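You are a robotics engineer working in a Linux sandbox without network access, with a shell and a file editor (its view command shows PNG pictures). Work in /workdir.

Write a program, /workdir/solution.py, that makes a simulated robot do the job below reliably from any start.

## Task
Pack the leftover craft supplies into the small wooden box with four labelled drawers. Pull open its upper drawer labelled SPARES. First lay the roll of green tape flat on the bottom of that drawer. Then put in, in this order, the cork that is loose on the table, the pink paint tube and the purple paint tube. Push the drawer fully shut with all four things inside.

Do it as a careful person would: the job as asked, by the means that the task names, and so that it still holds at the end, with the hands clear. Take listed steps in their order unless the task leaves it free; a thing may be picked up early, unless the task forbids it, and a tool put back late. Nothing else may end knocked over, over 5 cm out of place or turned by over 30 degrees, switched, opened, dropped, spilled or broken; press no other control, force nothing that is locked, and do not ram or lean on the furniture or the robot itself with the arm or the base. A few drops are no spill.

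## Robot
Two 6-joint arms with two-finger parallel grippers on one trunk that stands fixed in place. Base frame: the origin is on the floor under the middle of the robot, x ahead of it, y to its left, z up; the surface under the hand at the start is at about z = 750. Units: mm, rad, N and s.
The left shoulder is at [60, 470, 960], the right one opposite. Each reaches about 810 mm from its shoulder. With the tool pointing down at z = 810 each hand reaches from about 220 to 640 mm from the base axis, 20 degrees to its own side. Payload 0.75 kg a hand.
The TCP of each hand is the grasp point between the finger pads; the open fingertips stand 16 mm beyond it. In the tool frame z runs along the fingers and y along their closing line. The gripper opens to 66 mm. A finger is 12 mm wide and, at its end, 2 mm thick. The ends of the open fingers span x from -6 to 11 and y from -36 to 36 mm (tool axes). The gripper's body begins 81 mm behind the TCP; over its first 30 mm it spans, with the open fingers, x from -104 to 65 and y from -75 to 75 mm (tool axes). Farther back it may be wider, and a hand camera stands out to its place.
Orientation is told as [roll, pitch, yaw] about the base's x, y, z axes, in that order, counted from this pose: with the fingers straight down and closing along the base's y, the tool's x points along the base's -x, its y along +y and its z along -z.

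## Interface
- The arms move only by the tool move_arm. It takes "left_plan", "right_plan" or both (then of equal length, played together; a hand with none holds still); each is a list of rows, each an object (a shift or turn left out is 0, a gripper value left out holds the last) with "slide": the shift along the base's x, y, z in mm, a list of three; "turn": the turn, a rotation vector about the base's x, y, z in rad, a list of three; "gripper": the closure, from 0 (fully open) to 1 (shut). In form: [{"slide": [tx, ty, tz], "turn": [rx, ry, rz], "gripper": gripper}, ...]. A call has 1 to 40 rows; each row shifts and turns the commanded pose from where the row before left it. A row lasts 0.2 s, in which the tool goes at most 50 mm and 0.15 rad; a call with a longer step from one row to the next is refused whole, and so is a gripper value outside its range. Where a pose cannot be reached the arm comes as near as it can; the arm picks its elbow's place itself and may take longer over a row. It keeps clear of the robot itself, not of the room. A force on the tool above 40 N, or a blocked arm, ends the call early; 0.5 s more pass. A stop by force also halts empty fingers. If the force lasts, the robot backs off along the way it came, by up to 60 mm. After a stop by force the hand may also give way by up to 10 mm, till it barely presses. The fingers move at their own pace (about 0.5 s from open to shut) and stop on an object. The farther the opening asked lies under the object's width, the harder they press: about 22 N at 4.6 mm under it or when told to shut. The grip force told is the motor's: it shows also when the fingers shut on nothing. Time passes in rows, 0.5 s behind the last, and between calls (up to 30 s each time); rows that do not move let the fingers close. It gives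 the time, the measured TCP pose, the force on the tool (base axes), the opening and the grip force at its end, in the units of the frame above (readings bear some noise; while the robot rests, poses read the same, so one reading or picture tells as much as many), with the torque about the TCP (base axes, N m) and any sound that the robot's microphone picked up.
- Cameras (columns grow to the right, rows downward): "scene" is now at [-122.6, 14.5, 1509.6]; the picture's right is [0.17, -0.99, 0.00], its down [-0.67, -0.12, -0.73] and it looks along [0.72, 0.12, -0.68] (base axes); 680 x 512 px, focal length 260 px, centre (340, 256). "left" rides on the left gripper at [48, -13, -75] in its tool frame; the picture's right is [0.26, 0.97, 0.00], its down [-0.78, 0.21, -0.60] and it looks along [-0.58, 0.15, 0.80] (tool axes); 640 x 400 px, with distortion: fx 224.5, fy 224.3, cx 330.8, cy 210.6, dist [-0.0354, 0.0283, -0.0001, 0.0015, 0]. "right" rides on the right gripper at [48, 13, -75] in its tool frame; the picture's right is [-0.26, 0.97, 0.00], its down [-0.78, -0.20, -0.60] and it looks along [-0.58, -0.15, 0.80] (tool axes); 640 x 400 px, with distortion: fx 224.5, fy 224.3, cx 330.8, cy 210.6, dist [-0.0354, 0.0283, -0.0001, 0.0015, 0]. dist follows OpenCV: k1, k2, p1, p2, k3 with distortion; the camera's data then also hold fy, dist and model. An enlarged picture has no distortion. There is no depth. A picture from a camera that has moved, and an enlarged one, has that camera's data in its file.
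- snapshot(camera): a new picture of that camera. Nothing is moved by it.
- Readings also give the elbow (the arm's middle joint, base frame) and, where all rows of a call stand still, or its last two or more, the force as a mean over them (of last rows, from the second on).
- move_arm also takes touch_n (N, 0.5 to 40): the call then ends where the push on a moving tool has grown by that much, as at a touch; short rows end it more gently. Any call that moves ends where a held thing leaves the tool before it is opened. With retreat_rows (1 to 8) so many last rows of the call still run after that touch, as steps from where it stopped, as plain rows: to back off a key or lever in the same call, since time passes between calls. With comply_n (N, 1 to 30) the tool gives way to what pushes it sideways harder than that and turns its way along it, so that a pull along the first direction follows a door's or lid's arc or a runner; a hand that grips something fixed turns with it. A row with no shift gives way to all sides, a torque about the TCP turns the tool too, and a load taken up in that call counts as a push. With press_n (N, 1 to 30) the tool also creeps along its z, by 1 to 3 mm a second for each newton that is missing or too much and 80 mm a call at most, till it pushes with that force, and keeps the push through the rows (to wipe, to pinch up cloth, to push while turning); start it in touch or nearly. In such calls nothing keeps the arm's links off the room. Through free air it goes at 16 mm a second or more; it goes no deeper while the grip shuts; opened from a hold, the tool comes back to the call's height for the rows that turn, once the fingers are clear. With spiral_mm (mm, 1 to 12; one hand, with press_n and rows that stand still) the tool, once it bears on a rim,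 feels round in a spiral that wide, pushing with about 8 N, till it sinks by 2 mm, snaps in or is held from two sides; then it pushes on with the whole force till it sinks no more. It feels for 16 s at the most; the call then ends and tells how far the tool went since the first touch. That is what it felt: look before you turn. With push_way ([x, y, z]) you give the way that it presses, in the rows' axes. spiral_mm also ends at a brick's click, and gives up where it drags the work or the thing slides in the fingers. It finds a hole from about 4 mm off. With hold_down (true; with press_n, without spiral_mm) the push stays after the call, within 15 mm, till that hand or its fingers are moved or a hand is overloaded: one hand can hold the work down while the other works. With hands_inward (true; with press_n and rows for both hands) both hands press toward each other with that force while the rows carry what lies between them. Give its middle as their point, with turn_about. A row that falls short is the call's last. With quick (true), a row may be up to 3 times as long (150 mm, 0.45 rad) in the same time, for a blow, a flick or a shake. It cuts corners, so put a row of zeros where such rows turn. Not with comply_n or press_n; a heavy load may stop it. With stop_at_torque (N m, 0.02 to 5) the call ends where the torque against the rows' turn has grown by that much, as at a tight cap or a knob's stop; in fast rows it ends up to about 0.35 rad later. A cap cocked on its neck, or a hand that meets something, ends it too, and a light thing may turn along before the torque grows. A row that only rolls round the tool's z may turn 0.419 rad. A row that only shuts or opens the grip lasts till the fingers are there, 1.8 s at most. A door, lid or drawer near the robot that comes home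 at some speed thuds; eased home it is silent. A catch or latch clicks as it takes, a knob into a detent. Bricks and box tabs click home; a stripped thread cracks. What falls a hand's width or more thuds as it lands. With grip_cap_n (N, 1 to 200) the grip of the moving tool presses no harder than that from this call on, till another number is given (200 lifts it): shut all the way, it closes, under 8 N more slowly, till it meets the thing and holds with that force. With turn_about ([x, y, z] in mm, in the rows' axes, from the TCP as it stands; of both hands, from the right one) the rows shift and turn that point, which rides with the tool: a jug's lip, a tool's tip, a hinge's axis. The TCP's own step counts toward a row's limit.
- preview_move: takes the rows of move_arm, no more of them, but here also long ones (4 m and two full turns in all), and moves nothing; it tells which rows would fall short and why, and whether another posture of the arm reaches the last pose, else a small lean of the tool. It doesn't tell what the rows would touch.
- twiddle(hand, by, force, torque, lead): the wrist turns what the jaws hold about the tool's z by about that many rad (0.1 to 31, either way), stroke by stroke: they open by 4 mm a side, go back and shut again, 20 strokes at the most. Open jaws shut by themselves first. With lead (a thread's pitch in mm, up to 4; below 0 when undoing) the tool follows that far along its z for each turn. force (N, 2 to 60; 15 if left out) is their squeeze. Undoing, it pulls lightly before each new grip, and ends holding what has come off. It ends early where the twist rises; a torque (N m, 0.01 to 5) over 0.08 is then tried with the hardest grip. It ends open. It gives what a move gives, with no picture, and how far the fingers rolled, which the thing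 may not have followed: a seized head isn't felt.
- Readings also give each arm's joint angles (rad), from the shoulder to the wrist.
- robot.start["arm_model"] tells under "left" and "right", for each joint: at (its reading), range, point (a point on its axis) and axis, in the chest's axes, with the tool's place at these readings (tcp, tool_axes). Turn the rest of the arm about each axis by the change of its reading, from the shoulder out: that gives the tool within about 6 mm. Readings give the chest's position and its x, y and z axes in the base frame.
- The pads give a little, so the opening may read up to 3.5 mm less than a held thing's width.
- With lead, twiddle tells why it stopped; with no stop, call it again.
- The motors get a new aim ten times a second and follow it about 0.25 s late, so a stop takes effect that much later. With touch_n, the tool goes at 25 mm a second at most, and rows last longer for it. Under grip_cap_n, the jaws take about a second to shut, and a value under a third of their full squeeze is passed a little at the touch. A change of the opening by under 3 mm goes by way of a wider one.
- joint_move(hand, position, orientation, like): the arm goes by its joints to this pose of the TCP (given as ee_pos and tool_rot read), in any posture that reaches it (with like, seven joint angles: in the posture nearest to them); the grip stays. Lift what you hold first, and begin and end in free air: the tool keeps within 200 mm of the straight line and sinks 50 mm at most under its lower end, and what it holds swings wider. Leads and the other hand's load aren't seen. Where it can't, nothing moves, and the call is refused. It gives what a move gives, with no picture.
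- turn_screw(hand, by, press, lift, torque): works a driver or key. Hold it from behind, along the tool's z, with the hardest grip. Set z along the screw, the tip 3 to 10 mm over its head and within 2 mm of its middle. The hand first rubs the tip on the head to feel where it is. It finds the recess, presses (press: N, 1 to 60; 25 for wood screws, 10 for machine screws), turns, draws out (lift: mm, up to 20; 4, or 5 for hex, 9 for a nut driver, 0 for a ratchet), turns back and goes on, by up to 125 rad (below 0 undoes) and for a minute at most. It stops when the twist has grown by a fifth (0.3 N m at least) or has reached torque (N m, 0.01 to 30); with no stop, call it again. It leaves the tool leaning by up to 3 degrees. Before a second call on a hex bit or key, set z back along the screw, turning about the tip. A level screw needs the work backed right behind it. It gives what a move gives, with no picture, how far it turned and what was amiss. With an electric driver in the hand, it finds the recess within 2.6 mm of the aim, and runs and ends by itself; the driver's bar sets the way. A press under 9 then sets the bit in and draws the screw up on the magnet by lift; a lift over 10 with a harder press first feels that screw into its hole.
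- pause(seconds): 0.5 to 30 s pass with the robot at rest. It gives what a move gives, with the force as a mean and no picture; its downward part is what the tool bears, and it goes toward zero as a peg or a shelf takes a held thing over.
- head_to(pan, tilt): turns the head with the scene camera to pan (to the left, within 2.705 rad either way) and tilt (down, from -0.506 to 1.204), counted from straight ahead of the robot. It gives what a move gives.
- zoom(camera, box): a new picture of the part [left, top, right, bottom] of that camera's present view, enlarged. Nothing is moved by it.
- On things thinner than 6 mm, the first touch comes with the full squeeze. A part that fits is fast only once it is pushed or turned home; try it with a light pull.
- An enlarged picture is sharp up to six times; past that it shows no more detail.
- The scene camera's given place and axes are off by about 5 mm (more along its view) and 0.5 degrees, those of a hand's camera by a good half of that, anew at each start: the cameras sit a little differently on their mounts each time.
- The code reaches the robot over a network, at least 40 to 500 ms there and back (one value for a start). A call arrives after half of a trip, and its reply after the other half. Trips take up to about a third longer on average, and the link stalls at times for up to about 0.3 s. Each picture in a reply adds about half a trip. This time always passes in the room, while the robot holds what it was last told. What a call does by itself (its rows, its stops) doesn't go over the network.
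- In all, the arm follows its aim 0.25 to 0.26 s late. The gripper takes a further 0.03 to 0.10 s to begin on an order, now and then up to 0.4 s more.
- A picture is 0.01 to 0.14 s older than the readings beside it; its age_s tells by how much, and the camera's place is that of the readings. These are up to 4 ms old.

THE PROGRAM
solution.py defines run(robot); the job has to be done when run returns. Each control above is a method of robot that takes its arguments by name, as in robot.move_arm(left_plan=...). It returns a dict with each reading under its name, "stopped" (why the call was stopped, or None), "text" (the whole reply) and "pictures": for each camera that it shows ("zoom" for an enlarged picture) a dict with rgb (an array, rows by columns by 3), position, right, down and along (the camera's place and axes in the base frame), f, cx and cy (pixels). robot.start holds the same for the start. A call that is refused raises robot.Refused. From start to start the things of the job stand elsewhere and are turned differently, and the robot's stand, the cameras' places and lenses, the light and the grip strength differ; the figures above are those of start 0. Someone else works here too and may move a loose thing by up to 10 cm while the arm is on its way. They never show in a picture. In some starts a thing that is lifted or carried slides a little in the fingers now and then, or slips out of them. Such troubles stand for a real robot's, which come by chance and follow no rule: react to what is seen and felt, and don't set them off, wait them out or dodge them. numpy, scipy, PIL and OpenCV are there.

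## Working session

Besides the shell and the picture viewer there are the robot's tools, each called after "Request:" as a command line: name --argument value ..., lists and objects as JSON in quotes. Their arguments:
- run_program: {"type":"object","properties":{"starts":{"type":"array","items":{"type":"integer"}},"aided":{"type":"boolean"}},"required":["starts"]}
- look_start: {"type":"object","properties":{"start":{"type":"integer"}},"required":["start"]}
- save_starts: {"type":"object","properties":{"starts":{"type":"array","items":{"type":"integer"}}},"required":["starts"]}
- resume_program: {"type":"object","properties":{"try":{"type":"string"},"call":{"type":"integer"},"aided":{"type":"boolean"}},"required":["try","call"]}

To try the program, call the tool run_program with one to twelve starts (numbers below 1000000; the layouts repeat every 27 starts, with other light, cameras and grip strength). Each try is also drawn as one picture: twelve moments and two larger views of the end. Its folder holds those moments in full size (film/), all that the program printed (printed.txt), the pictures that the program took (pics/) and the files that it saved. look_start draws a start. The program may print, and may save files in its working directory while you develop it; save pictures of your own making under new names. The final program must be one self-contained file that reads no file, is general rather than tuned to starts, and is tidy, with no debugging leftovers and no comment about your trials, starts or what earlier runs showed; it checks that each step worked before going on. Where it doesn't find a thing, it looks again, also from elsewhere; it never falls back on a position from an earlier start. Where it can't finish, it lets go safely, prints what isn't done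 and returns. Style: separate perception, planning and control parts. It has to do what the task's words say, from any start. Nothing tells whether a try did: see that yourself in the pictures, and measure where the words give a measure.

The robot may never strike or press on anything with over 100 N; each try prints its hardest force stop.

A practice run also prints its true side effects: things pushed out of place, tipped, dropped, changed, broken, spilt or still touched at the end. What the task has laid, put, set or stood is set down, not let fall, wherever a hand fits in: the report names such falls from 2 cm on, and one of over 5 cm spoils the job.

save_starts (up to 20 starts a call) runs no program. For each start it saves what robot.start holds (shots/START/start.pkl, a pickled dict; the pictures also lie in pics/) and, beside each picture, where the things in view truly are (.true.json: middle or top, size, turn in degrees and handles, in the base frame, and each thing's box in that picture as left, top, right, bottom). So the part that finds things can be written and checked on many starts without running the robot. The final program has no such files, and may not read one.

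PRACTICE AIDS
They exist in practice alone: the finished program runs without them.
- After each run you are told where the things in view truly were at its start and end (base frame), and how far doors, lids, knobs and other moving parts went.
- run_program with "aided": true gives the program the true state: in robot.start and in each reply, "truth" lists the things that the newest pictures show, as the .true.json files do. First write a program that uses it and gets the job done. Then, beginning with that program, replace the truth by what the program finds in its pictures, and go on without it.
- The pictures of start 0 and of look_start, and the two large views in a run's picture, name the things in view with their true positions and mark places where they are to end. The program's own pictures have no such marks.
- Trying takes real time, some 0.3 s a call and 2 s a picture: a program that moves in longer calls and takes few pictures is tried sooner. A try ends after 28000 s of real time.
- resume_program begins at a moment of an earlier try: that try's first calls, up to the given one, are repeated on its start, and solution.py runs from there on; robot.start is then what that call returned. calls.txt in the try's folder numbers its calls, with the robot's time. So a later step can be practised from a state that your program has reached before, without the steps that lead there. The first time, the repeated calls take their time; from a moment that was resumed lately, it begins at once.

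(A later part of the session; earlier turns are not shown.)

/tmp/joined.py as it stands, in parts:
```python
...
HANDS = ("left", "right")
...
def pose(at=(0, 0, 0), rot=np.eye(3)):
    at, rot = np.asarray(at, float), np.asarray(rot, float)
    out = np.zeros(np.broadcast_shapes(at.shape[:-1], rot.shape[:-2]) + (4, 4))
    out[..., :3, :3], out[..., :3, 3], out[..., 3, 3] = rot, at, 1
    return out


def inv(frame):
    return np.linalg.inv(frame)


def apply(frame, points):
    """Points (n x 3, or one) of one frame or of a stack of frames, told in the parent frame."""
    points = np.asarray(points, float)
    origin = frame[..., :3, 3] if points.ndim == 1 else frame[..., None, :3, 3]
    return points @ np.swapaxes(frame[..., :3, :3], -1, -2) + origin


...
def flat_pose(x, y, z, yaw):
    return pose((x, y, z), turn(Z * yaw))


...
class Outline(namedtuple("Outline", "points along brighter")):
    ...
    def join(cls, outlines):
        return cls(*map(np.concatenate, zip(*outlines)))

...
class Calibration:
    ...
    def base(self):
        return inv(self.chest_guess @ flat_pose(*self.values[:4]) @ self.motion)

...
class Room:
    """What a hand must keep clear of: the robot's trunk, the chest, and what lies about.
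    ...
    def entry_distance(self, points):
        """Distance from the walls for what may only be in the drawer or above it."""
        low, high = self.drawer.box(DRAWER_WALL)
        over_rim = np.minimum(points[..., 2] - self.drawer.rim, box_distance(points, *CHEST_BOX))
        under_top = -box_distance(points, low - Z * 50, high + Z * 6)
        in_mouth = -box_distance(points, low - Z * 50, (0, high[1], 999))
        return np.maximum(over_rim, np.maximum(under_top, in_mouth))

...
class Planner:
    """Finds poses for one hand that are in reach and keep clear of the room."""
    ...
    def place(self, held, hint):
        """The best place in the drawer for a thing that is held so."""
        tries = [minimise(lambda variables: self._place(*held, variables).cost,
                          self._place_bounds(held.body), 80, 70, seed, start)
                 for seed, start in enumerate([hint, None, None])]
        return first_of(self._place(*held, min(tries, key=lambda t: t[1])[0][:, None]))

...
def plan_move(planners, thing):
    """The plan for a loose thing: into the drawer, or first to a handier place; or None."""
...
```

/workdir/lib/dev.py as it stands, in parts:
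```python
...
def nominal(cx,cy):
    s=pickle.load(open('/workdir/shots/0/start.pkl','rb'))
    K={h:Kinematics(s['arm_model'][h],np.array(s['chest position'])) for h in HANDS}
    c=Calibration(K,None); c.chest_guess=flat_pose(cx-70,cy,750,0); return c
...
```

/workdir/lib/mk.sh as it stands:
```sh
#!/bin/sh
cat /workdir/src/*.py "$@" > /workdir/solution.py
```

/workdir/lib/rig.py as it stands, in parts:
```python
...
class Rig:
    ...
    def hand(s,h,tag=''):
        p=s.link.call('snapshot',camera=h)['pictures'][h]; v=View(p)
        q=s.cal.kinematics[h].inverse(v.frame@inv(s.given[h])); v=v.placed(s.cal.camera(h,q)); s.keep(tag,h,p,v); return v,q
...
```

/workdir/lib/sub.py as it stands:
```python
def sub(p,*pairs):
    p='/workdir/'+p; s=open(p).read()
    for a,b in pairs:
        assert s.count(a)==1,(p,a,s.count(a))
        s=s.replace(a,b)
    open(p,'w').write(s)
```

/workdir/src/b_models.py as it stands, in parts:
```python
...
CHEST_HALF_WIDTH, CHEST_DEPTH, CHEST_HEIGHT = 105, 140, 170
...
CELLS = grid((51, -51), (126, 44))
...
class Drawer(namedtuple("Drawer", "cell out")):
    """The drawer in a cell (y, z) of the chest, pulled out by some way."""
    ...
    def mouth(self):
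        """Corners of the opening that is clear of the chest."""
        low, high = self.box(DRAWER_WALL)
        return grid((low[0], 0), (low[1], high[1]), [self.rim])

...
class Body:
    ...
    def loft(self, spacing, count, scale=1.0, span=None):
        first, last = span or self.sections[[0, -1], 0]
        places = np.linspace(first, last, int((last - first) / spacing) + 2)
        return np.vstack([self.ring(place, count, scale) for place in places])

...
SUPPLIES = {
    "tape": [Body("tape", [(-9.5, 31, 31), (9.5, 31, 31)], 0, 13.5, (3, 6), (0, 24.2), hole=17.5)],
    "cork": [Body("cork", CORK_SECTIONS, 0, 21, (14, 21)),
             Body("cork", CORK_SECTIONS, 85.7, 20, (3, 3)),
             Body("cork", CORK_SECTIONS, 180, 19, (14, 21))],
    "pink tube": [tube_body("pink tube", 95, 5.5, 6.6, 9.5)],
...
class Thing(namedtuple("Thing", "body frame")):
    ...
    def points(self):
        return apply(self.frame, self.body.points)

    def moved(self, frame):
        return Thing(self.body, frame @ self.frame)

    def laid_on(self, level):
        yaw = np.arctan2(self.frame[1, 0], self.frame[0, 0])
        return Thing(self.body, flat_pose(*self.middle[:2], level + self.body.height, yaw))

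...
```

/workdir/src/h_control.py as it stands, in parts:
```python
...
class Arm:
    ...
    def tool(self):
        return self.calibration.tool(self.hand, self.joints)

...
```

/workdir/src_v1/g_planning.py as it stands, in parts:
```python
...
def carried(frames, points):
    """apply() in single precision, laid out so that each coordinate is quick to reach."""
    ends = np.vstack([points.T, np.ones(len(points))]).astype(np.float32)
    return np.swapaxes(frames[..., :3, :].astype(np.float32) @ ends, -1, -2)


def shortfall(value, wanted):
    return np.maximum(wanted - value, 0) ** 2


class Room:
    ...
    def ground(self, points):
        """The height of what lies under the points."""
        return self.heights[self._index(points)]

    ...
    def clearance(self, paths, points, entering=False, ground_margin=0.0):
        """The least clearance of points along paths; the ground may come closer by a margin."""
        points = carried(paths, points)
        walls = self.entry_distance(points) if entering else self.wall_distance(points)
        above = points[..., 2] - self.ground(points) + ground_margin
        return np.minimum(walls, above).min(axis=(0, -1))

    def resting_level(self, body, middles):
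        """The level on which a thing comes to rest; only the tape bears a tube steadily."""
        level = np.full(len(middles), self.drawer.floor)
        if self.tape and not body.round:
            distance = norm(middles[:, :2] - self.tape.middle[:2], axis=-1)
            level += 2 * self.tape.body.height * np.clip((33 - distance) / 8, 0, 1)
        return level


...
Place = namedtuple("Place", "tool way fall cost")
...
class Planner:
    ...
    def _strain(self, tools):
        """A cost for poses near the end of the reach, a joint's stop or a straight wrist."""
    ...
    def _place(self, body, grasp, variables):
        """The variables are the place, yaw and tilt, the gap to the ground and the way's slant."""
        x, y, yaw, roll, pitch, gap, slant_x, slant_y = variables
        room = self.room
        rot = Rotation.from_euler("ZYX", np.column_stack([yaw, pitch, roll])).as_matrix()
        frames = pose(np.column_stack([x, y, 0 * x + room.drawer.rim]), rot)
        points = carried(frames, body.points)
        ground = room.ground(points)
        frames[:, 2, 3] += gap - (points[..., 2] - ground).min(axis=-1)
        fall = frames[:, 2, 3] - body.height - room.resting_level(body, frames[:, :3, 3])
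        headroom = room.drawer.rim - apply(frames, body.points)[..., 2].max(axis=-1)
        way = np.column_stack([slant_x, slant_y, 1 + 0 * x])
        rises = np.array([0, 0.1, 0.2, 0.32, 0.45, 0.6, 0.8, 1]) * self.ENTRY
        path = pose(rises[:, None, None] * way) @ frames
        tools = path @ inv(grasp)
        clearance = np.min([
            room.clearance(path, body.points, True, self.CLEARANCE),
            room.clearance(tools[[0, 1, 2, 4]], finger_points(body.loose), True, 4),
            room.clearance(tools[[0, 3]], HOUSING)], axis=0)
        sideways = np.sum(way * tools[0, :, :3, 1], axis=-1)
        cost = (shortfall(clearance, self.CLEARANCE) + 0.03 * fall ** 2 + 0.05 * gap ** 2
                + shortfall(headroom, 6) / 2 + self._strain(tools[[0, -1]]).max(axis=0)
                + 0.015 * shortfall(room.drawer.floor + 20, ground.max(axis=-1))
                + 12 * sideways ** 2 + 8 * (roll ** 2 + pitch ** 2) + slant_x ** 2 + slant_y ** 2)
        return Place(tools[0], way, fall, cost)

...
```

```bash
cd /workdir; cat > lib/entry.py <<'EOF'
exec(open('/workdir/lib/dev.py').read())
from multiprocessing import Pool
def one(a):
    cx,cy,tx=a; cal=nominal(cx,cy); dr=Drawer(CELLS[2] if CELLS[2][1]>100 and CELLS[2][0]<0 else CELLS[[c[0]<0 and c[1]>100 for c in CELLS]][0],93.5)
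    packed=[Thing(SUPPLIES['tape'][0],flat_pose(tx,-51,dr.floor+9.5,0)).moved(inv(dr.frame)),Thing(SUPPLIES['cork'][0],flat_pose(tx,-51,dr.floor+16,0)).moved(inv(dr.frame))]
    out=[]
    for n,x,y in (('pink tube',-50,-200),('purple tube',-79,-291)):
        b=SUPPLIES[n][0]; th=Thing(b,flat_pose(x,y,b.height,0)); room=Room(cal.base(),dr,[],packed,np.zeros((0,3)))
        pl={h:Planner(h,cal,room) for h in HANDS}; p=plan_move(list(pl.values()),th); tag=''
        if p and p.aside is not None: p=plan_move(list(pl.values()),Thing(b,p.aside)); tag='A'
        if not p or p.aside is not None: out.append(f'{n[:4]} FAIL'); continue
        held=Thing(b,p.grasp); q=pl[p.hand].place(held,p.hint); F=q.tool@held.frame
        P=apply(pose(np.linspace(0,85,60)[:,None]*q.way)@F,b.loft(2,24)); d=room.entry_distance(P); tail=b.loft(2,24)[:,0]>0
        yp=Rotation.from_matrix(F[:3,:3]).as_euler('ZYX',degrees=True)
        out.append(f'{n[:4]}{tag:1} {p.hand[0]} cost {p.cost:4.1f}/{q.cost:4.1f} fall {q.fall:4.1f} tail {d[:,tail].min():.1f} cap {d[:,~tail].min():.1f} pitch {yp[1]:3.0f} way {q.way[0]:.2f}')
        packed.append(Thing(b,F).laid_on(dr.floor+19).moved(inv(dr.frame)))
    return f'{cx} {cy:3} {tx} | '+' | '.join(out)
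for l in Pool(4).map(one,[(cx,cy,tx) for cx,cy in ((600,0),(600,50),(600,100),(650,50),(650,100),(550,50)) for tx in (-50,-34)]): print(l)
EOF
time python3 lib/entry.py
```

```text
600   0 -50 | pink  r cost  7.4/ 6.6 fall  8.9 tail 7.9 cap 10.1 pitch  22 way -0.45 | purp  r cost  8.0/ 6.9 fall 10.7 tail 5.4 cap 3.5 pitch  17 way -0.56
600   0 -34 | pink  r cost  5.9/ 4.4 fall  7.2 tail 6.7 cap 6.1 pitch  22 way -0.58 | purp  r cost 10.3/ 9.7 fall 14.2 tail 2.2 cap 3.9 pitch  15 way -0.61
600  50 -50 | pink  r cost  8.7/ 6.9 fall  9.8 tail 5.7 cap 4.0 pitch  19 way -0.46 | purp  r cost 10.0/ 8.4 fall 11.5 tail 3.7 cap 3.0 pitch  16 way -0.61
600  50 -34 | pink  r cost  7.2/ 5.8 fall  9.6 tail 5.1 cap 3.6 pitch  19 way -0.50 | purp  r cost 11.1/ 9.2 fall 13.7 tail 2.4 cap 3.9 pitch  14 way -0.62
600 100 -50 | pinkA l cost  7.5/ 6.6 fall  8.8 tail 7.1 cap 8.5 pitch  23 way -0.39 | purpA l cost  8.5/ 7.2 fall 11.1 tail 4.4 cap 4.0 pitch  17 way -0.58
600 100 -34 | pink  r cost 19.4/15.3 fall 14.3 tail 1.1 cap 7.0 pitch  17 way -0.59 | purpA l cost 10.7/ 8.4 fall 12.3 tail 4.4 cap 3.7 pitch  15 way -0.63
650  50 -50 | pink  r cost 19.2/16.9 fall 15.6 tail 4.1 cap 4.1 pitch  15 way -0.49 | purp  r cost 21.4/18.3 fall 16.1 tail 2.0 cap 4.5 pitch  15 way -0.52
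650  50 -34 | pink  r cost 17.5/12.9 fall 12.2 tail 3.2 cap 4.9 pitch  17 way -0.57 | purp  r cost 18.4/15.7 fall 15.9 tail 5.1 cap 3.6 pitch  14 way -0.75
650 100 -50 | pinkA l cost  9.8/ 8.3 fall 10.6 tail 4.3 cap 3.3 pitch  17 way -0.53 | purpA l cost 13.2/11.5 fall 13.7 tail 2.1 cap 4.7 pitch  17 way -0.58
650 100 -34 | pinkA l cost 13.6/11.8 fall 14.6 tail 6.1 cap 6.5 pitch  14 way -0.79 | purpA l cost 11.5/10.0 fall 12.3 tail 2.4 cap 3.1 pitch  16 way -0.61
550  50 -50 | pink  r cost  7.5/ 6.4 fall 10.0 tail 6.8 cap 5.3 pitch  19 way -0.44 | purp  r cost  7.4/ 6.5 fall  9.0 tail 5.6 cap 8.2 pitch  19 way -0.56
550  50 -34 | pink  r cost  8.9/ 7.9 fall 12.4 tail 4.8 cap 4.1 pitch  15 way -0.53 | purp  r cost 10.4/10.0 fall 14.3 tail 6.3 cap 4.7 pitch  13 way -0.76
real	2m41.329s
user	4m32.524s
sys	0m0.360s
```

```bash
cd /workdir; python3 - <<'EOF'
exec(open('lib/sub.py').read())
sub('src/g_planning.py',
("""    def resting_level(self""","""    def passage(self, points, ways):
        \"\"\"How closely points pass the edges of the drawer's mouth on their straight ways out.\"\"\"
        ways = ways[:, None].astype(np.float32)
        across = ways * np.float32(X + Z)
        rises = [np.sum((edge - points) * across, axis=-1) / np.sum(across ** 2, axis=-1)
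                 for edge in np.float32([self.drawer.mouth[0], Z * CHEST_HEIGHT])]
        rises = np.maximum(rises + [np.float32(self.drawer.rim) - points[..., 2]], 0)
        return self.entry_distance(points + rises[..., None] * ways).min(axis=(0, -1))

    def resting_level(self"""),
("""        headroom = room.drawer.rim - apply(frames, body.points)[..., 2].max(axis=-1)
""","""        points = carried(frames, body.points)
        headroom = room.drawer.rim - points[..., 2].max(axis=-1)
"""),
("rises = np.array([0, 0.1, 0.2, 0.32, 0.45, 0.6, 0.8, 1]) * self.ENTRY","rises = np.array([0, 0.1, 0.2, 0.32, 0.45, 1]) * self.ENTRY"),
("""            room.clearance(path, body.points, True, self.CLEARANCE),
""","""            room.clearance(path, body.points, True, self.CLEARANCE), room.passage(points, way),
"""))
EOF
time python3 lib/entry.py
```

```text
600   0 -50 | pink  r cost  7.4/ 6.6 fall  9.0 tail 6.0 cap 10.6 pitch  22 way -0.42 | purp  r cost  8.1/ 7.0 fall 10.7 tail 5.8 cap 5.9 pitch  19 way -0.53
600   0 -34 | pink  r cost  5.3/ 3.9 fall  6.3 tail 5.6 cap 5.7 pitch  19 way -0.58 | purp  r cost 10.7/10.2 fall 14.2 tail 5.7 cap 7.0 pitch  15 way -0.69
600  50 -50 | pink  r cost  8.2/ 6.0 fall  8.8 tail 5.7 cap 6.0 pitch  20 way -0.43 | purp  r cost  9.2/ 8.1 fall  8.6 tail 6.2 cap 6.4 pitch  24 way -0.45
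600  50 -34 | pink  r cost  7.6/ 5.1 fall  6.9 tail 5.1 cap 6.4 pitch  20 way -0.59 | purp  r cost 13.3/12.4 fall 15.0 tail 6.0 cap 7.6 pitch  16 way -0.79
600 100 -50 | pinkA l cost  7.4/ 6.6 fall  8.8 tail 7.4 cap 8.5 pitch  23 way -0.41 | purpA l cost  9.8/ 8.1 fall 11.4 tail 5.3 cap 5.6 pitch  20 way -0.49
600 100 -34 | pink  r cost 19.1/14.8 fall 12.1 tail 4.6 cap 4.8 pitch  18 way -0.60 | purpA l cost  8.1/ 6.5 fall  8.2 tail 5.7 cap 5.8 pitch  20 way -0.60
650  50 -50 | pink  r cost 19.7/17.1 fall 15.0 tail 4.4 cap 4.3 pitch  15 way -0.48 | purp  r cost 22.5/19.2 fall 15.8 tail 4.0 cap 4.0 pitch  15 way -0.56
650  50 -34 | pink  r cost 17.4/14.5 fall 15.5 tail 4.9 cap 5.1 pitch  15 way -0.64 | purp  r cost 21.1/18.3 fall 16.4 tail 4.2 cap 4.3 pitch  14 way -0.77
650 100 -50 | pinkA l cost  9.5/ 8.1 fall  8.3 tail 6.8 cap 10.0 pitch  28 way -0.45 | purpA l cost 17.2/13.3 fall 15.3 tail 4.7 cap 4.4 pitch  11 way -0.43
650 100 -34 | pinkA l cost 11.9/11.5 fall 15.6 tail 6.0 cap 5.7 pitch  17 way 0.00 | purpA l cost 13.4/12.4 fall 15.0 tail 6.0 cap 7.5 pitch  16 way -0.81
550  50 -50 | pink  r cost  7.6/ 6.3 fall  9.0 tail 5.8 cap 6.1 pitch  21 way -0.49 | purp  r cost  7.6/ 6.4 fall  8.1 tail 5.7 cap 7.8 pitch  21 way -0.53
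550  50 -34 | pink  r cost  5.9/ 4.7 fall  8.6 tail 5.3 cap 6.0 pitch  20 way -0.56 | purp  r cost 10.7/10.2 fall 14.2 tail 5.3 cap 6.2 pitch  16 way -0.65
real	2m56.678s
user	4m46.627s
sys	0m0.416s
```

```bash
cd /workdir; python3 - <<'EOF'
exec(open('lib/sub.py').read())
sub('src/g_planning.py',
("""            room.clearance(path, body.points, True, self.CLEARANCE), room.passage(points, way),
""","""            room.clearance(path, body.points, True, self.CLEARANCE),
"""),
("""        cost = (shortfall(clearance, self.CLEARANCE) + 0.03""","""        cost = (shortfall(clearance, self.CLEARANCE) + shortfall(passage, self.CLEARANCE)
                + 0.03"""),
("""        sideways = np.sum(way * tools[0, :, :3, 1], axis=-1)
""","""        passage, sideways = room.passage(points, way), np.sum(way * tools[0, :, :3, 1], axis=-1)
"""))
EOF
time python3 lib/entry.py
```

```text
600   0 -50 | pink  r cost  7.2/ 6.1 fall  8.8 tail 6.2 cap 6.1 pitch  21 way -0.49 | purp  r cost  7.6/ 6.6 fall  8.9 tail 6.1 cap 7.3 pitch  19 way -0.55
600   0 -34 | pink  r cost  5.6/ 3.9 fall  6.5 tail 5.8 cap 6.9 pitch  21 way -0.53 | purp  r cost 10.6/10.2 fall 14.1 tail 6.1 cap 6.3 pitch  15 way -0.70
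600  50 -50 | pink  r cost  8.3/ 7.2 fall  7.6 tail 6.9 cap 7.9 pitch  25 way -0.48 | purp  r cost 10.8/ 8.4 fall 12.0 tail 5.2 cap 5.7 pitch  19 way -0.53
600  50 -34 | pink  r cost  6.3/ 4.4 fall  6.8 tail 5.7 cap 6.8 pitch  21 way -0.55 | purp  r cost 14.5/12.2 fall 14.2 tail 5.0 cap 5.3 pitch  18 way -0.67
600 100 -50 | pinkA l cost  7.5/ 6.6 fall  9.0 tail 7.1 cap 10.7 pitch  22 way -0.43 | purpA l cost  9.4/ 8.1 fall 11.3 tail 5.4 cap 5.5 pitch  20 way -0.50
600 100 -34 | pink  r cost 20.0/15.0 fall 13.9 tail 5.7 cap 6.4 pitch  19 way -0.72 | purpA l cost  7.0/ 5.7 fall  8.2 tail 5.4 cap 5.9 pitch  22 way -0.60
650  50 -50 | pink  r cost 20.3/17.6 fall 15.5 tail 5.2 cap 5.3 pitch  18 way -0.46 | purp  r cost 26.2/23.3 fall 16.1 tail 4.2 cap 4.4 pitch  16 way -0.56
650  50 -34 | pink  r cost 17.6/15.0 fall 14.8 tail 5.5 cap 6.9 pitch  18 way -0.70 | purp  r cost 23.8/21.2 fall 16.9 tail 4.6 cap 5.1 pitch  15 way -0.76
650 100 -50 | pinkA l cost  9.3/ 8.0 fall  8.2 tail 6.8 cap 6.9 pitch  28 way -0.45 | purpA l cost 16.6/15.9 fall 17.3 tail 5.4 cap 5.9 pitch  13 way -0.79
650 100 -34 | pinkA l cost 11.9/11.0 fall 13.7 tail 5.4 cap 9.4 pitch  17 way -0.74 | purpA l cost 13.4/11.5 fall 11.1 tail 5.3 cap 5.6 pitch  21 way -0.65
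550  50 -50 | pink  r cost  6.9/ 5.8 fall  6.7 tail 6.5 cap 8.0 pitch  23 way -0.39 | purp  r cost 10.0/ 8.7 fall 12.2 tail 5.4 cap 5.7 pitch  19 way -0.51
550  50 -34 | pink  r cost  5.4/ 4.0 fall  6.5 tail 5.8 cap 6.0 pitch  20 way -0.58 | purp  r cost 10.7/10.3 fall 14.2 tail 5.4 cap 6.1 pitch  16 way -0.65
real	3m11.288s
user	5m28.337s
sys	0m0.305s
```

```bash
cd /workdir; python3 - <<'EOF'
s=open('src/g_planning.py').read()
a=s.index("        cost = (shortfall(clearance, self.CLEARANCE) + shortfall(passage"); b=s.index("        return Place(tools[0]")
s=s[:a]+"""        cost = (shortfall(clearance, self.CLEARANCE) + shortfall(passage, self.CLEARANCE)
                + shortfall(headroom, 6) / 2 + self._strain(tools[[0, -1]]).max(axis=0)
                + 0.03 * fall ** 2 + 0.05 * gap ** 2
                + 0.015 * shortfall(room.drawer.floor + 20, ground.max(axis=-1))
                + 12 * sideways ** 2 + 8 * (roll ** 2 + pitch ** 2) + slant_x ** 2 + slant_y ** 2)
"""+s[b:]
open('src/g_planning.py','w').write(s)
EOF
lib/mk.sh; awk 'length>100' solution.py; python3 -m pyflakes solution.py 2>&1 | head; lib/mk.sh lib/trace.py
```

```text
python3.13: No module named pyflakes
```

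Request:
run_program --starts '[223,224,225,226,227,228,229,230,231,232,233,234]'

```text
start 223: the program ran to its end; ended at 417 s after 227 calls; force stops 0; side effects: none; picture: runs/028_start223/film.png
truly, at the start (base frame, mm): spares drawer middle [594.0, -1.0, 867.0], slid to 0.0 (shut 0.0, open 95.0); insulating tape middle [316.0, 78.0, 759.0], turned 93.0 degrees; bottle cork middle [435.0, 253.0, 766.0], turned -12.0 degrees; pink paint tube middle [484.0, -149.0, 754.0], turned -90.0 degrees; purple paint tube middle [453.0, -240.0, 755.0], turned -90.0 degrees; tubes drawer middle [594.0, 101.0, 867.0], slid to 0.0 (shut 0.0, open 95.0); pink paint tube cap middle [440.0, -149.0, 757.0], turned -90.0 degrees; purple paint tube cap middle [409.0, -240.0, 758.0], turned -90.0 degrees; mini drawer chest middle [600.0, 50.0, 835.0], turned -90.0 degrees; kitchen scale tare button middle [522.0, 270.0, 769.0], slid to -0.0 (shut 0.0, open 2.0); corks drawer middle [594.0, 101.0, 785.0], slid to 0.0 (shut 0.0, open 95.0)
truly, at the end (base frame, mm): spares drawer middle [595.0, -2.0, 867.0], slid to 0.0 (shut 0.0, open 95.0); insulating tape middle [581.0, -7.0, 854.0], turned -38.0 degrees; bottle cork middle [583.0, -12.0, 860.0], turned -158.0 degrees; pink paint tube middle [597.0, 15.0, 867.0], turned -82.0 degrees; kitchen scale tare button middle [522.0, 270.0, 769.0], slid to -0.0 (shut 0.0, open 2.0)
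truly, parts that move: spares drawer slides from 0 (shut) to 95 (open) mm: 0 at the start, 0 to 94.5 on the way, 0 at the end; tubes drawer slides from 0 (shut) to 95 (open) mm: 0 at the start, 0 to 0 on the way, 0 at the end; kitchen scale tare button slides from 0 (shut) to 2 (open) mm: -0 at the start, -0 to -0 on the way, -0 at the end; corks drawer slides from 0 (shut) to 95 (open) mm: 0 at the start, 0 to 0 on the way, 0 at the end; sticks drawer slides from 0 (shut) to 95 (open) mm: 0 at the start, 0 to 0 on the way, 0 at the end; dial turns from 0 (shut) to 355 (open) degrees: 0 at the start, 0 to 0 on the way, 0 at the end
Looking again: the cork is no longer where it was
Done: all four things are in the drawer, and it is shut.
real 744 s, cpu 68 s

start 224: the program ran to its end; ended at 383 s after 211 calls; force stops 0; side effects: none; picture: runs/028_start224/film.png
truly, at the start (base frame, mm): spares drawer middle [544.0, -1.0, 867.0], slid to 0.0 (shut 0.0, open 95.0); insulating tape middle [326.0, 160.0, 759.0], turned 12.0 degrees; bottle cork middle [414.0, 161.0, 766.0], turned 160.0 degrees; pink paint tube middle [434.0, -149.0, 754.0], turned -90.0 degrees; purple paint tube middle [403.0, -240.0, 755.0], turned -90.0 degrees; tubes drawer middle [544.0, 101.0, 867.0], slid to 0.0 (shut 0.0, open 95.0); pink paint tube cap middle [390.0, -149.0, 757.0], turned -90.0 degrees; purple paint tube cap middle [359.0, -240.0, 758.0], turned -90.0 degrees; mini drawer chest middle [550.0, 50.0, 835.0], turned -90.0 degrees; corks drawer middle [544.0, 101.0, 785.0], slid to 0.0 (shut 0.0, open 95.0); sticks drawer middle [544.0, -1.0, 785.0], slid to 0.0 (shut 0.0, open 95.0)
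truly, at the end (base frame, mm): spares drawer middle [544.0, 0.0, 867.0], slid to -0.0 (shut 0.0, open 95.0); insulating tape middle [541.0, 2.0, 854.0], turned 138.0 degrees; bottle cork middle [545.0, 4.0, 861.0], turned 81.0 degrees; pink paint tube middle [556.0, -22.0, 867.0], turned -100.0 degrees; purple paint tube middle [551.0, 3.0, 882.0], turned -55.0 degrees; yellow sand jar middle [575.0, -385.0, 789.0], turned -98.0 degrees; yellow sand jar lid middle [495.0, -325.0, 755.0], turned -90.0 degrees; kitchen scale tare button middle [472.0, 270.0, 769.0], slid to -0.0 (shut 0.0, open 2.0); plate middle [604.0, -593.0, 761.0], turned -90.0 degrees
truly, parts that move: spares drawer slides from 0 (shut) to 95 (open) mm: 0 at the start, 0 to 94.5 on the way, -0 at the end; tubes drawer slides from 0 (shut) to 95 (open) mm: 0 at the start, 0 to 0 on the way, 0 at the end; corks drawer slides from 0 (shut) to 95 (open) mm: 0 at the start, 0 to 0 on the way, 0 at the end; sticks drawer slides from 0 (shut) to 95 (open) mm: 0 at the start, 0 to 0.1 on the way, 0.1 at the end; kitchen scale tare button slides from 0 (shut) to 2 (open) mm: -0 at the start, -0 to -0 on the way, -0 at the end; dial turns from 0 (shut) to 355 (open) degrees: 0 at the start, 0 to 0 on the way, 0 at the end
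Done: all four things are in the drawer, and it is shut.
real 677 s, cpu 60 s

start 225: the program ran to its end; ended at 306 s after 160 calls; force stops 0; side effects: insulating tape was dropped, not set down; insulating tape doesn't lie flat; picture: runs/028_start225/film.png
truly, at the start (base frame, mm): spares drawer middle [594.0, -51.0, 867.0], slid to 0.0 (shut 0.0, open 95.0); insulating tape middle [262.0, 180.0, 759.0], turned 89.0 degrees; bottle cork middle [457.0, 219.0, 766.0], turned -84.0 degrees; pink paint tube middle [484.0, -199.0, 754.0], turned -90.0 degrees; purple paint tube middle [453.0, -290.0, 755.0], turned -90.0 degrees; pink paint tube cap middle [440.0, -199.0, 757.0], turned -90.0 degrees; tubes drawer middle [594.0, 51.0, 867.0], slid to 0.0 (shut 0.0, open 95.0); purple paint tube cap middle [409.0, -290.0, 758.0], turned -90.0 degrees; mini drawer chest middle [600.0, 0.0, 835.0], turned -90.0 degrees; kitchen scale tare button middle [522.0, 220.0, 769.0], slid to -0.0 (shut 0.0, open 2.0)
truly, at the end (base frame, mm): spares drawer middle [579.0, -52.0, 867.0], slid to 14.6 (shut 0.0, open 95.0); insulating tape middle [392.0, -483.0, 781.0], turned 83.0 degrees; bottle cork middle [457.0, 219.0, 766.0], turned -84.0 degrees; pink paint tube middle [484.0, -199.0, 754.0], turned -90.0 degrees; purple paint tube middle [453.0, -290.0, 755.0], turned -90.0 degrees; purple paint tube cap middle [409.0, -290.0, 758.0], turned -90.0 degrees; yellow sand jar lid middle [545.0, -375.0, 755.0], turned -90.0 degrees; yellow sand jar middle [625.0, -435.0, 789.0], turned -98.0 degrees
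truly, parts that move: spares drawer slides from 0 (shut) to 95 (open) mm: 0 at the start, 0 to 95 on the way, 14.6 at the end; tubes drawer slides from 0 (shut) to 95 (open) mm: 0 at the start, 0 to 0 on the way, 0 at the end; kitchen scale tare button slides from 0 (shut) to 2 (open) mm: -0 at the start, -0 to -0 on the way, -0 at the end; small-tools drawer slides from 0 (shut) to 320 (open) mm: 0 at the start, 0 to 0 on the way, 0 at the end; corks drawer slides from 0 (shut) to 95 (open) mm: 0 at the start, 0 to 0.1 on the way, 0.1 at the end; sticks drawer slides from 0 (shut) to 95 (open) mm: 0 at the start, 0 to 0 on the way, 0 at the end; dial turns from 0 (shut) to 355 (open) degrees: 0 at the start, 0 to 0 on the way, 0 at the end
Stopped, as the tape was not found within reach. Not done: the tape is not in the drawer; the cork is not in the drawer; the pink tube is not in the drawer; the purple tube is not in the drawer; the drawer is not shut
real 511 s, cpu 45 s

start 226: the program ran to its end; ended at 433 s after 218 calls; force stops 0; side effects: none; picture: runs/028_start226/film.png
truly, at the start (base frame, mm): spares drawer middle [644.0, -1.0, 867.0], slid to 0.0 (shut 0.0, open 95.0); insulating tape middle [338.0, 231.0, 759.0], turned -48.0 degrees; bottle cork middle [495.0, 52.0, 766.0], turned 125.0 degrees; pink paint tube middle [534.0, -149.0, 754.0], turned -90.0 degrees; purple paint tube middle [503.0, -240.0, 755.0], turned -90.0 degrees; pink paint tube cap middle [490.0, -149.0, 757.0], turned -90.0 degrees; purple paint tube cap middle [459.0, -240.0, 758.0], turned -90.0 degrees; tubes drawer middle [644.0, 101.0, 867.0], slid to 0.0 (shut 0.0, open 95.0)
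truly, at the end (base frame, mm): spares drawer middle [644.0, -1.0, 867.0], slid to -0.0 (shut 0.0, open 95.0); insulating tape middle [643.0, -4.0, 854.0], turned 148.0 degrees; bottle cork middle [644.0, -10.0, 862.0], turned 100.0 degrees; pink paint tube middle [657.0, 25.0, 867.0], turned -82.0 degrees; purple paint tube middle [645.0, 7.0, 870.0], turned -73.0 degrees
truly, parts that move: spares drawer slides from 0 (shut) to 95 (open) mm: 0 at the start, 0 to 95 on the way, -0 at the end; tubes drawer slides from 0 (shut) to 95 (open) mm: 0 at the start, 0 to 0 on the way, 0 at the end; small-tools drawer slides from 0 (shut) to 320 (open) mm: 0 at the start, 0 to 0 on the way, 0 at the end; kitchen scale tare button slides from 0 (shut) to 2 (open) mm: -0 at the start, -0 to -0 on the way, -0 at the end; corks drawer slides from 0 (shut) to 95 (open) mm: 0 at the start, 0 to 0 on the way, 0 at the end; sticks drawer slides from 0 (shut) to 95 (open) mm: 0 at the start, 0 to 0 on the way, 0 at the end; dial turns from 0 (shut) to 355 (open) degrees: 0 at the start, 0 to 0 on the way, 0 at the end; paper drawer slides from 0 (shut) to 320 (open) mm: 0 at the start, 0 to 0 on the way, 0 at the end
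Looking again: the tape is no longer where it was
Done: all four things are in the drawer, and it is shut.
real 814 s, cpu 105 s

start 227: the program ran to its end; ended at 397 s after 223 calls; force stops 0; side effects: none; picture: runs/028_start227/film.png
truly, at the start (base frame, mm): spares drawer middle [594.0, -1.0, 867.0], slid to 0.0 (shut 0.0, open 95.0); insulating tape middle [385.0, 118.0, 759.0], turned -84.0 degrees; bottle cork middle [350.0, 190.0, 766.0], turned -65.0 degrees; pink paint tube middle [484.0, -149.0, 754.0], turned -90.0 degrees; purple paint tube middle [453.0, -240.0, 755.0], turned -90.0 degrees; pink paint tube cap middle [440.0, -149.0, 757.0], turned -90.0 degrees; purple paint tube cap middle [409.0, -240.0, 758.0], turned -90.0 degrees; tubes drawer middle [594.0, 101.0, 867.0], slid to 0.0 (shut 0.0, open 95.0); mini drawer chest middle [600.0, 50.0, 835.0], turned -90.0 degrees; kitchen scale tare button middle [522.0, 270.0, 769.0], slid to -0.0 (shut 0.0, open 2.0); corks drawer middle [594.0, 101.0, 785.0], slid to 0.0 (shut 0.0, open 95.0)
truly, at the end (base frame, mm): spares drawer middle [595.0, 1.0, 867.0], slid to 0.0 (shut 0.0, open 95.0); insulating tape middle [579.0, 2.0, 854.0], turned 12.0 degrees; bottle cork middle [583.0, -2.0, 860.0], turned -87.0 degrees; pink paint tube middle [600.0, 27.0, 867.0], turned -94.0 degrees; purple paint tube middle [615.0, 1.0, 866.0], turned -116.0 degrees; yellow sand jar lid middle [545.0, -325.0, 755.0], turned -90.0 degrees; yellow sand jar middle [625.0, -385.0, 789.0], turned -98.0 degrees
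truly, parts that move: spares drawer slides from 0 (shut) to 95 (open) mm: 0 at the start, 0 to 94 on the way, 0 at the end; tubes drawer slides from 0 (shut) to 95 (open) mm: 0 at the start, 0 to 0 on the way, 0 at the end; kitchen scale tare button slides from 0 (shut) to 2 (open) mm: -0 at the start, -0 to -0 on the way, -0 at the end; corks drawer slides from 0 (shut) to 95 (open) mm: 0 at the start, 0 to 0 on the way, 0 at the end; sticks drawer slides from 0 (shut) to 95 (open) mm: 0 at the start, 0 to 0 on the way, 0 at the end; dial turns from 0 (shut) to 355 (open) degrees: 0 at the start, 0 to 0 on the way, 0 at the end
Looking again: the tape is no longer where it was
Done: all four things are in the drawer, and it is shut.
real 761 s, cpu 79 s

start 228: the program ran to its end; ended at 376 s after 214 calls; force stops 0; side effects: none; picture: runs/028_start228/film.png
truly, at the start (base frame, mm): spares drawer middle [594.0, -51.0, 867.0], slid to 0.0 (shut 0.0, open 95.0); insulating tape middle [346.0, 140.0, 759.0], turned 162.0 degrees; bottle cork middle [361.0, 238.0, 766.0], turned -3.0 degrees; pink paint tube middle [484.0, -199.0, 754.0], turned -90.0 degrees; purple paint tube middle [454.0, -290.0, 755.0], turned -90.0 degrees; pink paint tube cap middle [440.0, -199.0, 757.0], turned -90.0 degrees; purple paint tube cap middle [409.0, -290.0, 758.0], turned -90.0 degrees; tubes drawer middle [594.0, 51.0, 867.0], slid to 0.0 (shut 0.0, open 95.0); kitchen scale tare button middle [522.0, 221.0, 769.0], slid to -0.0 (shut 0.0, open 2.0); mini drawer chest middle [600.0, 0.0, 835.0], turned -90.0 degrees; sticks drawer middle [594.0, -51.0, 785.0], slid to 0.0 (shut 0.0, open 95.0)
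truly, at the end (base frame, mm): spares drawer middle [595.0, -49.0, 867.0], slid to -0.0 (shut 0.0, open 95.0); insulating tape middle [577.0, -48.0, 854.0], turned -173.0 degrees; bottle cork middle [577.0, -54.0, 860.0], turned -131.0 degrees; pink paint tube middle [614.0, -52.0, 867.0], turned -125.0 degrees; purple paint tube middle [610.0, -35.0, 877.0], turned -78.0 degrees; yellow sand jar lid middle [545.0, -375.0, 755.0], turned -90.0 degrees; yellow sand jar middle [625.0, -435.0, 789.0], turned -98.0 degrees
truly, parts that move: spares drawer slides from 0 (shut) to 95 (open) mm: 0 at the start, 0 to 95 on the way, -0 at the end; tubes drawer slides from 0 (shut) to 95 (open) mm: 0 at the start, 0 to 0.1 on the way, 0.1 at the end; kitchen scale tare button slides from 0 (shut) to 2 (open) mm: -0 at the start, -0 to -0 on the way, -0 at the end; sticks drawer slides from 0 (shut) to 95 (open) mm: 0 at the start, 0 to 0 on the way, 0 at the end; corks drawer slides from 0 (shut) to 95 (open) mm: 0 at the start, 0 to 0 on the way, 0 at the end; dial turns from 0 (shut) to 355 (open) degrees: 0 at the start, 0 to 0 on the way, 0 at the end
Done: all four things are in the drawer, and it is shut.
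real 655 s, cpu 69 s

start 229: the program ran to its end; ended at 413 s after 207 calls; force stops 0; side effects: none; picture: runs/028_start229/film.png
truly, at the start (base frame, mm): spares drawer middle [594.0, -1.0, 867.0], slid to 0.0 (shut 0.0, open 95.0); insulating tape middle [275.0, 202.0, 759.0], turned -91.0 degrees; bottle cork middle [411.0, 269.0, 766.0], turned -74.0 degrees; pink paint tube middle [484.0, -149.0, 754.0], turned -90.0 degrees; purple paint tube middle [453.0, -240.0, 755.0], turned -90.0 degrees; pink paint tube cap middle [440.0, -149.0, 757.0], turned -90.0 degrees; purple paint tube cap middle [409.0, -240.0, 758.0], turned -90.0 degrees; tubes drawer middle [594.0, 101.0, 867.0], slid to 0.0 (shut 0.0, open 95.0); mini drawer chest middle [600.0, 50.0, 835.0], turned -90.0 degrees; kitchen scale tare button middle [522.0, 270.0, 769.0], slid to -0.0 (shut 0.0, open 2.0)
truly, at the end (base frame, mm): spares drawer middle [595.0, -2.0, 867.0], slid to -0.0 (shut 0.0, open 95.0); insulating tape middle [591.0, 1.0, 854.0], turned -139.0 degrees; bottle cork middle [598.0, 0.0, 861.0], turned -66.0 degrees; pink paint tube middle [602.0, 19.0, 867.0], turned -79.0 degrees; kitchen scale tare button middle [522.0, 270.0, 769.0], slid to -0.0 (shut 0.0, open 2.0); yellow sand jar lid middle [545.0, -325.0, 755.0], turned -90.0 degrees
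truly, parts that move: spares drawer slides from 0 (shut) to 95 (open) mm: 0 at the start, 0 to 95 on the way, -0 at the end; tubes drawer slides from 0 (shut) to 95 (open) mm: 0 at the start, 0 to 0.1 on the way, 0.1 at the end; kitchen scale tare button slides from 0 (shut) to 2 (open) mm: -0 at the start, -0 to -0 on the way, -0 at the end; corks drawer slides from 0 (shut) to 95 (open) mm: 0 at the start, 0 to 0.1 on the way, 0.1 at the end; sticks drawer slides from 0 (shut) to 95 (open) mm: 0 at the start, 0 to 0 on the way, 0 at the end; dial turns from 0 (shut) to 355 (open) degrees: 0 at the start, 0 to 0 on the way, 0 at the end
Done: all four things are in the drawer, and it is shut.
real 750 s, cpu 62 s

start 230: the program ran to its end; ended at 389 s after 209 calls; force stops 0; side effects: none; picture: runs/028_start230/film.png
truly, at the start (base frame, mm): spares drawer middle [544.0, 49.0, 867.0], slid to 0.0 (shut 0.0, open 95.0); insulating tape middle [240.0, 302.0, 759.0], turned 125.0 degrees; mini spares top [545.0, 49.0, 844.0], turned -90.0 degrees; bottle cork middle [387.0, 130.0, 766.0], turned 62.0 degrees; pink paint tube middle [434.0, -99.0, 754.0], turned -90.0 degrees; purple paint tube middle [404.0, -190.0, 755.0], turned -90.0 degrees; purple paint tube cap middle [359.0, -190.0, 758.0], turned -90.0 degrees; pink paint tube cap middle [390.0, -99.0, 757.0], turned -90.0 degrees; tubes drawer middle [544.0, 151.0, 867.0], slid to 0.0 (shut 0.0, open 95.0); mini drawer chest middle [550.0, 100.0, 835.0], turned -90.0 degrees; yellow sand jar lid middle [495.0, -275.0, 755.0], turned -90.0 degrees; corks drawer middle [544.0, 151.0, 785.0], slid to 0.0 (shut 0.0, open 95.0); sticks drawer middle [544.0, 49.0, 785.0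], slid to 0.0 (shut 0.0, open 95.0)
truly, at the end (base frame, mm): spares drawer middle [545.0, 48.0, 867.0], slid to -0.0 (shut 0.0, open 95.0); insulating tape middle [525.0, 42.0, 854.0], turned -145.0 degrees; bottle cork middle [523.0, 47.0, 860.0], turned 40.0 degrees; purple paint tube middle [560.0, 79.0, 858.0], turned -92.0 degrees; kitchen scale tare button middle [472.0, 321.0, 769.0], slid to -0.0 (shut 0.0, open 2.0); kitchen scale middle [555.0, 380.0, 759.0], turned -87.0 degrees; plate middle [604.0, -543.0, 761.0], turned -90.0 degrees; yellow sand jar middle [575.0, -335.0, 789.0], turned -98.0 degrees; yellow sand jar lid middle [495.0, -275.0, 755.0], turned -90.0 degrees
truly, parts that move: spares drawer slides from 0 (shut) to 95 (open) mm: 0 at the start, 0 to 95 on the way, -0 at the end; tubes drawer slides from 0 (shut) to 95 (open) mm: 0 at the start, 0 to 0.2 on the way, 0.1 at the end; corks drawer slides from 0 (shut) to 95 (open) mm: 0 at the start, 0 to 0.3 on the way, 0.3 at the end; sticks drawer slides from 0 (shut) to 95 (open) mm: 0 at the start, 0 to 0 on the way, 0 at the end; kitchen scale tare button slides from 0 (shut) to 2 (open) mm: -0 at the start, -0 to -0 on the way, -0 at the end; dial turns from 0 (shut) to 355 (open) degrees: 0 at the start, 0 to 0 on the way, 0 at the end
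Done: all four things are in the drawer, and it is shut.
real 674 s, cpu 66 s

start 231: the program ran to its end; ended at 409 s after 213 calls; force stops 0; side effects: none; picture: runs/028_start231/film.png
truly, at the start (base frame, mm): spares drawer middle [594.0, -1.0, 867.0], slid to 0.0 (shut 0.0, open 95.0); insulating tape middle [288.0, 217.0, 759.0], turned -61.0 degrees; bottle cork middle [490.0, 179.0, 766.0], turned -50.0 degrees; pink paint tube middle [484.0, -149.0, 754.0], turned -90.0 degrees; purple paint tube middle [453.0, -240.0, 755.0], turned -90.0 degrees; pink paint tube cap middle [440.0, -149.0, 757.0], turned -90.0 degrees; purple paint tube cap middle [409.0, -240.0, 758.0], turned -90.0 degrees; tubes drawer middle [594.0, 101.0, 867.0], slid to 0.0 (shut 0.0, open 95.0); mini drawer chest middle [600.0, 50.0, 835.0], turned -90.0 degrees; kitchen scale tare button middle [522.0, 270.0, 769.0], slid to -0.0 (shut 0.0, open 2.0)
truly, at the end (base frame, mm): spares drawer middle [594.0, -1.0, 867.0], slid to 0.1 (shut 0.0, open 95.0); insulating tape middle [581.0, 2.0, 854.0], turned -38.0 degrees; bottle cork middle [585.0, 0.0, 861.0], turned -41.0 degrees; pink paint tube middle [603.0, 24.0, 867.0], turned -81.0 degrees; purple paint tube middle [618.0, -4.0, 866.0], turned -122.0 degrees; yellow sand jar lid middle [545.0, -325.0, 755.0], turned -90.0 degrees
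truly, parts that move: spares drawer slides from 0 (shut) to 95 (open) mm: 0 at the start, 0 to 95 on the way, 0.1 at the end; tubes drawer slides from 0 (shut) to 95 (open) mm: 0 at the start, 0 to 0 on the way, 0 at the end; kitchen scale tare button slides from 0 (shut) to 2 (open) mm: -0 at the start, -0 to -0 on the way, -0 at the end; corks drawer slides from 0 (shut) to 95 (open) mm: 0 at the start, 0 to 0 on the way, 0 at the end; sticks drawer slides from 0 (shut) to 95 (open) mm: 0 at the start, 0 to 0 on the way, 0 at the end; dial turns from 0 (shut) to 355 (open) degrees: 0 at the start, 0 to 0 on the way, 0 at the end; banding wheel plate turns from 0 (shut) to 360 (open) degrees: -0 at the start, -0 to -0 on the way, -0 at the end
Looking again: the tape is no longer where it was
Done: all four things are in the drawer, and it is shut.
real 764 s, cpu 77 s

start 232: the program ran to its end; ended at 403 s after 228 calls; force stops 0; side effects: none; picture: runs/028_start232/film.png
truly, at the start (base frame, mm): spares drawer middle [594.0, -1.0, 867.0], slid to 0.0 (shut 0.0, open 95.0); insulating tape middle [303.0, 221.0, 759.0], turned 95.0 degrees; bottle cork middle [382.0, 310.0, 766.0], turned 102.0 degrees; pink paint tube middle [484.0, -149.0, 754.0], turned -90.0 degrees; purple paint tube middle [453.0, -240.0, 755.0], turned -90.0 degrees; pink paint tube cap middle [440.0, -149.0, 757.0], turned -90.0 degrees; tubes drawer middle [594.0, 101.0, 867.0], slid to 0.0 (shut 0.0, open 95.0); purple paint tube cap middle [409.0, -240.0, 758.0], turned -90.0 degrees; kitchen scale tare button middle [522.0, 270.0, 769.0], slid to -0.0 (shut 0.0, open 2.0); mini drawer chest middle [600.0, 50.0, 835.0], turned -90.0 degrees
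truly, at the end (base frame, mm): spares drawer middle [596.0, 0.0, 867.0], slid to 0.1 (shut 0.0, open 95.0); insulating tape middle [593.0, -5.0, 854.0], turned -66.0 degrees; bottle cork middle [594.0, -3.0, 860.0], turned 157.0 degrees; pink paint tube middle [608.0, 33.0, 848.0], turned 88.0 degrees; purple paint tube middle [602.0, 32.0, 862.0], turned -76.0 degrees; yellow sand jar lid middle [545.0, -325.0, 755.0], turned -90.0 degrees
truly, parts that move: spares drawer slides from 0 (shut) to 95 (open) mm: 0 at the start, 0 to 93.6 on the way, 0.1 at the end; tubes drawer slides from 0 (shut) to 95 (open) mm: 0 at the start, 0 to 0.1 on the way, 0.1 at the end; kitchen scale tare button slides from 0 (shut) to 2 (open) mm: -0 at the start, -0 to -0 on the way, -0 at the end; corks drawer slides from 0 (shut) to 95 (open) mm: 0 at the start, 0 to 0 on the way, 0 at the end; sticks drawer slides from 0 (shut) to 95 (open) mm: 0 at the start, 0 to 0 on the way, 0 at the end; dial turns from 0 (shut) to 355 (open) degrees: 0 at the start, 0 to 0 on the way, 0 at the end
Looking again: the cork is no longer where it was
Done: all four things are in the drawer, and it is shut.
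real 733 s, cpu 69 s

start 233: the program ran to its end; ended at 409 s after 223 calls; force stops 0; side effects: none; picture: runs/028_start233/film.png
truly, at the start (base frame, mm): spares drawer middle [594.0, -1.0, 867.0], slid to 0.0 (shut 0.0, open 95.0); insulating tape middle [262.0, 295.0, 759.0], turned 166.0 degrees; bottle cork middle [460.0, 95.0, 766.0], turned 68.0 degrees; pink paint tube middle [484.0, -149.0, 754.0], turned -90.0 degrees; purple paint tube middle [453.0, -240.0, 755.0], turned -90.0 degrees; pink paint tube cap middle [440.0, -149.0, 757.0], turned -90.0 degrees; purple paint tube cap middle [409.0, -240.0, 758.0], turned -90.0 degrees; tubes drawer middle [594.0, 101.0, 867.0], slid to 0.0 (shut 0.0, open 95.0); mini drawer chest middle [600.0, 50.0, 835.0], turned -90.0 degrees; kitchen scale tare button middle [522.0, 270.0, 769.0], slid to -0.0 (shut 0.0, open 2.0)
truly, at the end (base frame, mm): spares drawer middle [595.0, -1.0, 867.0], slid to 0.0 (shut 0.0, open 95.0); insulating tape middle [593.0, -1.0, 854.0], turned 74.0 degrees; bottle cork middle [594.0, -1.0, 861.0], turned 23.0 degrees; pink paint tube middle [585.0, 21.0, 868.0], turned -80.0 degrees; purple paint tube middle [586.0, 35.0, 854.0], turned -131.0 degrees; yellow sand jar lid middle [545.0, -325.0, 755.0], turned -90.0 degrees; yellow sand jar middle [625.0, -385.0, 789.0], turned -98.0 degrees
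truly, parts that move: spares drawer slides from 0 (shut) to 95 (open) mm: 0 at the start, 0 to 95 on the way, 0 at the end; tubes drawer slides from 0 (shut) to 95 (open) mm: 0 at the start, 0 to 0.1 on the way, 0.1 at the end; kitchen scale tare button slides from 0 (shut) to 2 (open) mm: -0 at the start, -0 to -0 on the way, -0 at the end; corks drawer slides from 0 (shut) to 95 (open) mm: 0 at the start, 0 to 0.1 on the way, 0.1 at the end; sticks drawer slides from 0 (shut) to 95 (open) mm: 0 at the start, 0 to 0 on the way, 0 at the end; dial turns from 0 (shut) to 355 (open) degrees: 0 at the start, 0 to 0 on the way, 0 at the end
Done: all four things are in the drawer, and it is shut.
real 718 s, cpu 65 s

start 234: the program ran to its end; ended at 363 s after 214 calls; force stops 0; side effects: none; picture: runs/028_start234/film.png
truly, at the start (base frame, mm): spares drawer middle [594.0, -1.0, 867.0], slid to 0.0 (shut 0.0, open 95.0); insulating tape middle [414.0, 205.0, 759.0], turned 99.0 degrees; bottle cork middle [319.0, 160.0, 766.0], turned 73.0 degrees; pink paint tube middle [484.0, -149.0, 754.0], turned -90.0 degrees; purple paint tube middle [453.0, -240.0, 755.0], turned -90.0 degrees; tubes drawer middle [594.0, 101.0, 867.0], slid to 0.0 (shut 0.0, open 95.0); pink paint tube cap middle [440.0, -149.0, 757.0], turned -90.0 degrees; purple paint tube cap middle [409.0, -240.0, 758.0], turned -90.0 degrees; kitchen scale tare button middle [522.0, 270.0, 769.0], slid to -0.0 (shut 0.0, open 2.0); mini drawer chest middle [600.0, 50.0, 835.0], turned -90.0 degrees; corks drawer middle [594.0, 101.0, 785.0], slid to 0.0 (shut 0.0, open 95.0); sticks drawer middle [594.0, -1.0, 785.0], slid to 0.0 (shut 0.0, open 95.0)
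truly, at the end (base frame, mm): spares drawer middle [595.0, -1.0, 867.0], slid to 0.0 (shut 0.0, open 95.0); insulating tape middle [591.0, 7.0, 854.0], turned -136.0 degrees; bottle cork middle [597.0, 7.0, 862.0], turned -91.0 degrees; pink paint tube middle [610.0, 29.0, 867.0], turned 87.0 degrees; purple paint tube middle [615.0, 4.0, 880.0], turned -127.0 degrees; yellow sand jar lid middle [545.0, -325.0, 755.0], turned -90.0 degrees
truly, parts that move: spares drawer slides from 0 (shut) to 95 (open) mm: 0 at the start, 0 to 94.2 on the way, 0 at the end; tubes drawer slides from 0 (shut) to 95 (open) mm: 0 at the start, 0 to 0 on the way, 0 at the end; kitchen scale tare button slides from 0 (shut) to 2 (open) mm: -0 at the start, -0 to -0 on the way, -0 at the end; corks drawer slides from 0 (shut) to 95 (open) mm: 0 at the start, 0 to 0 on the way, 0 at the end; sticks drawer slides from 0 (shut) to 95 (open) mm: 0 at the start, 0 to 0 on the way, 0 at the end; dial turns from 0 (shut) to 355 (open) degrees: 0 at the start, 0 to 0 on the way, 0 at the end
Done: all four things are in the drawer, and it is shut.
real 643 s, cpu 62 s
```

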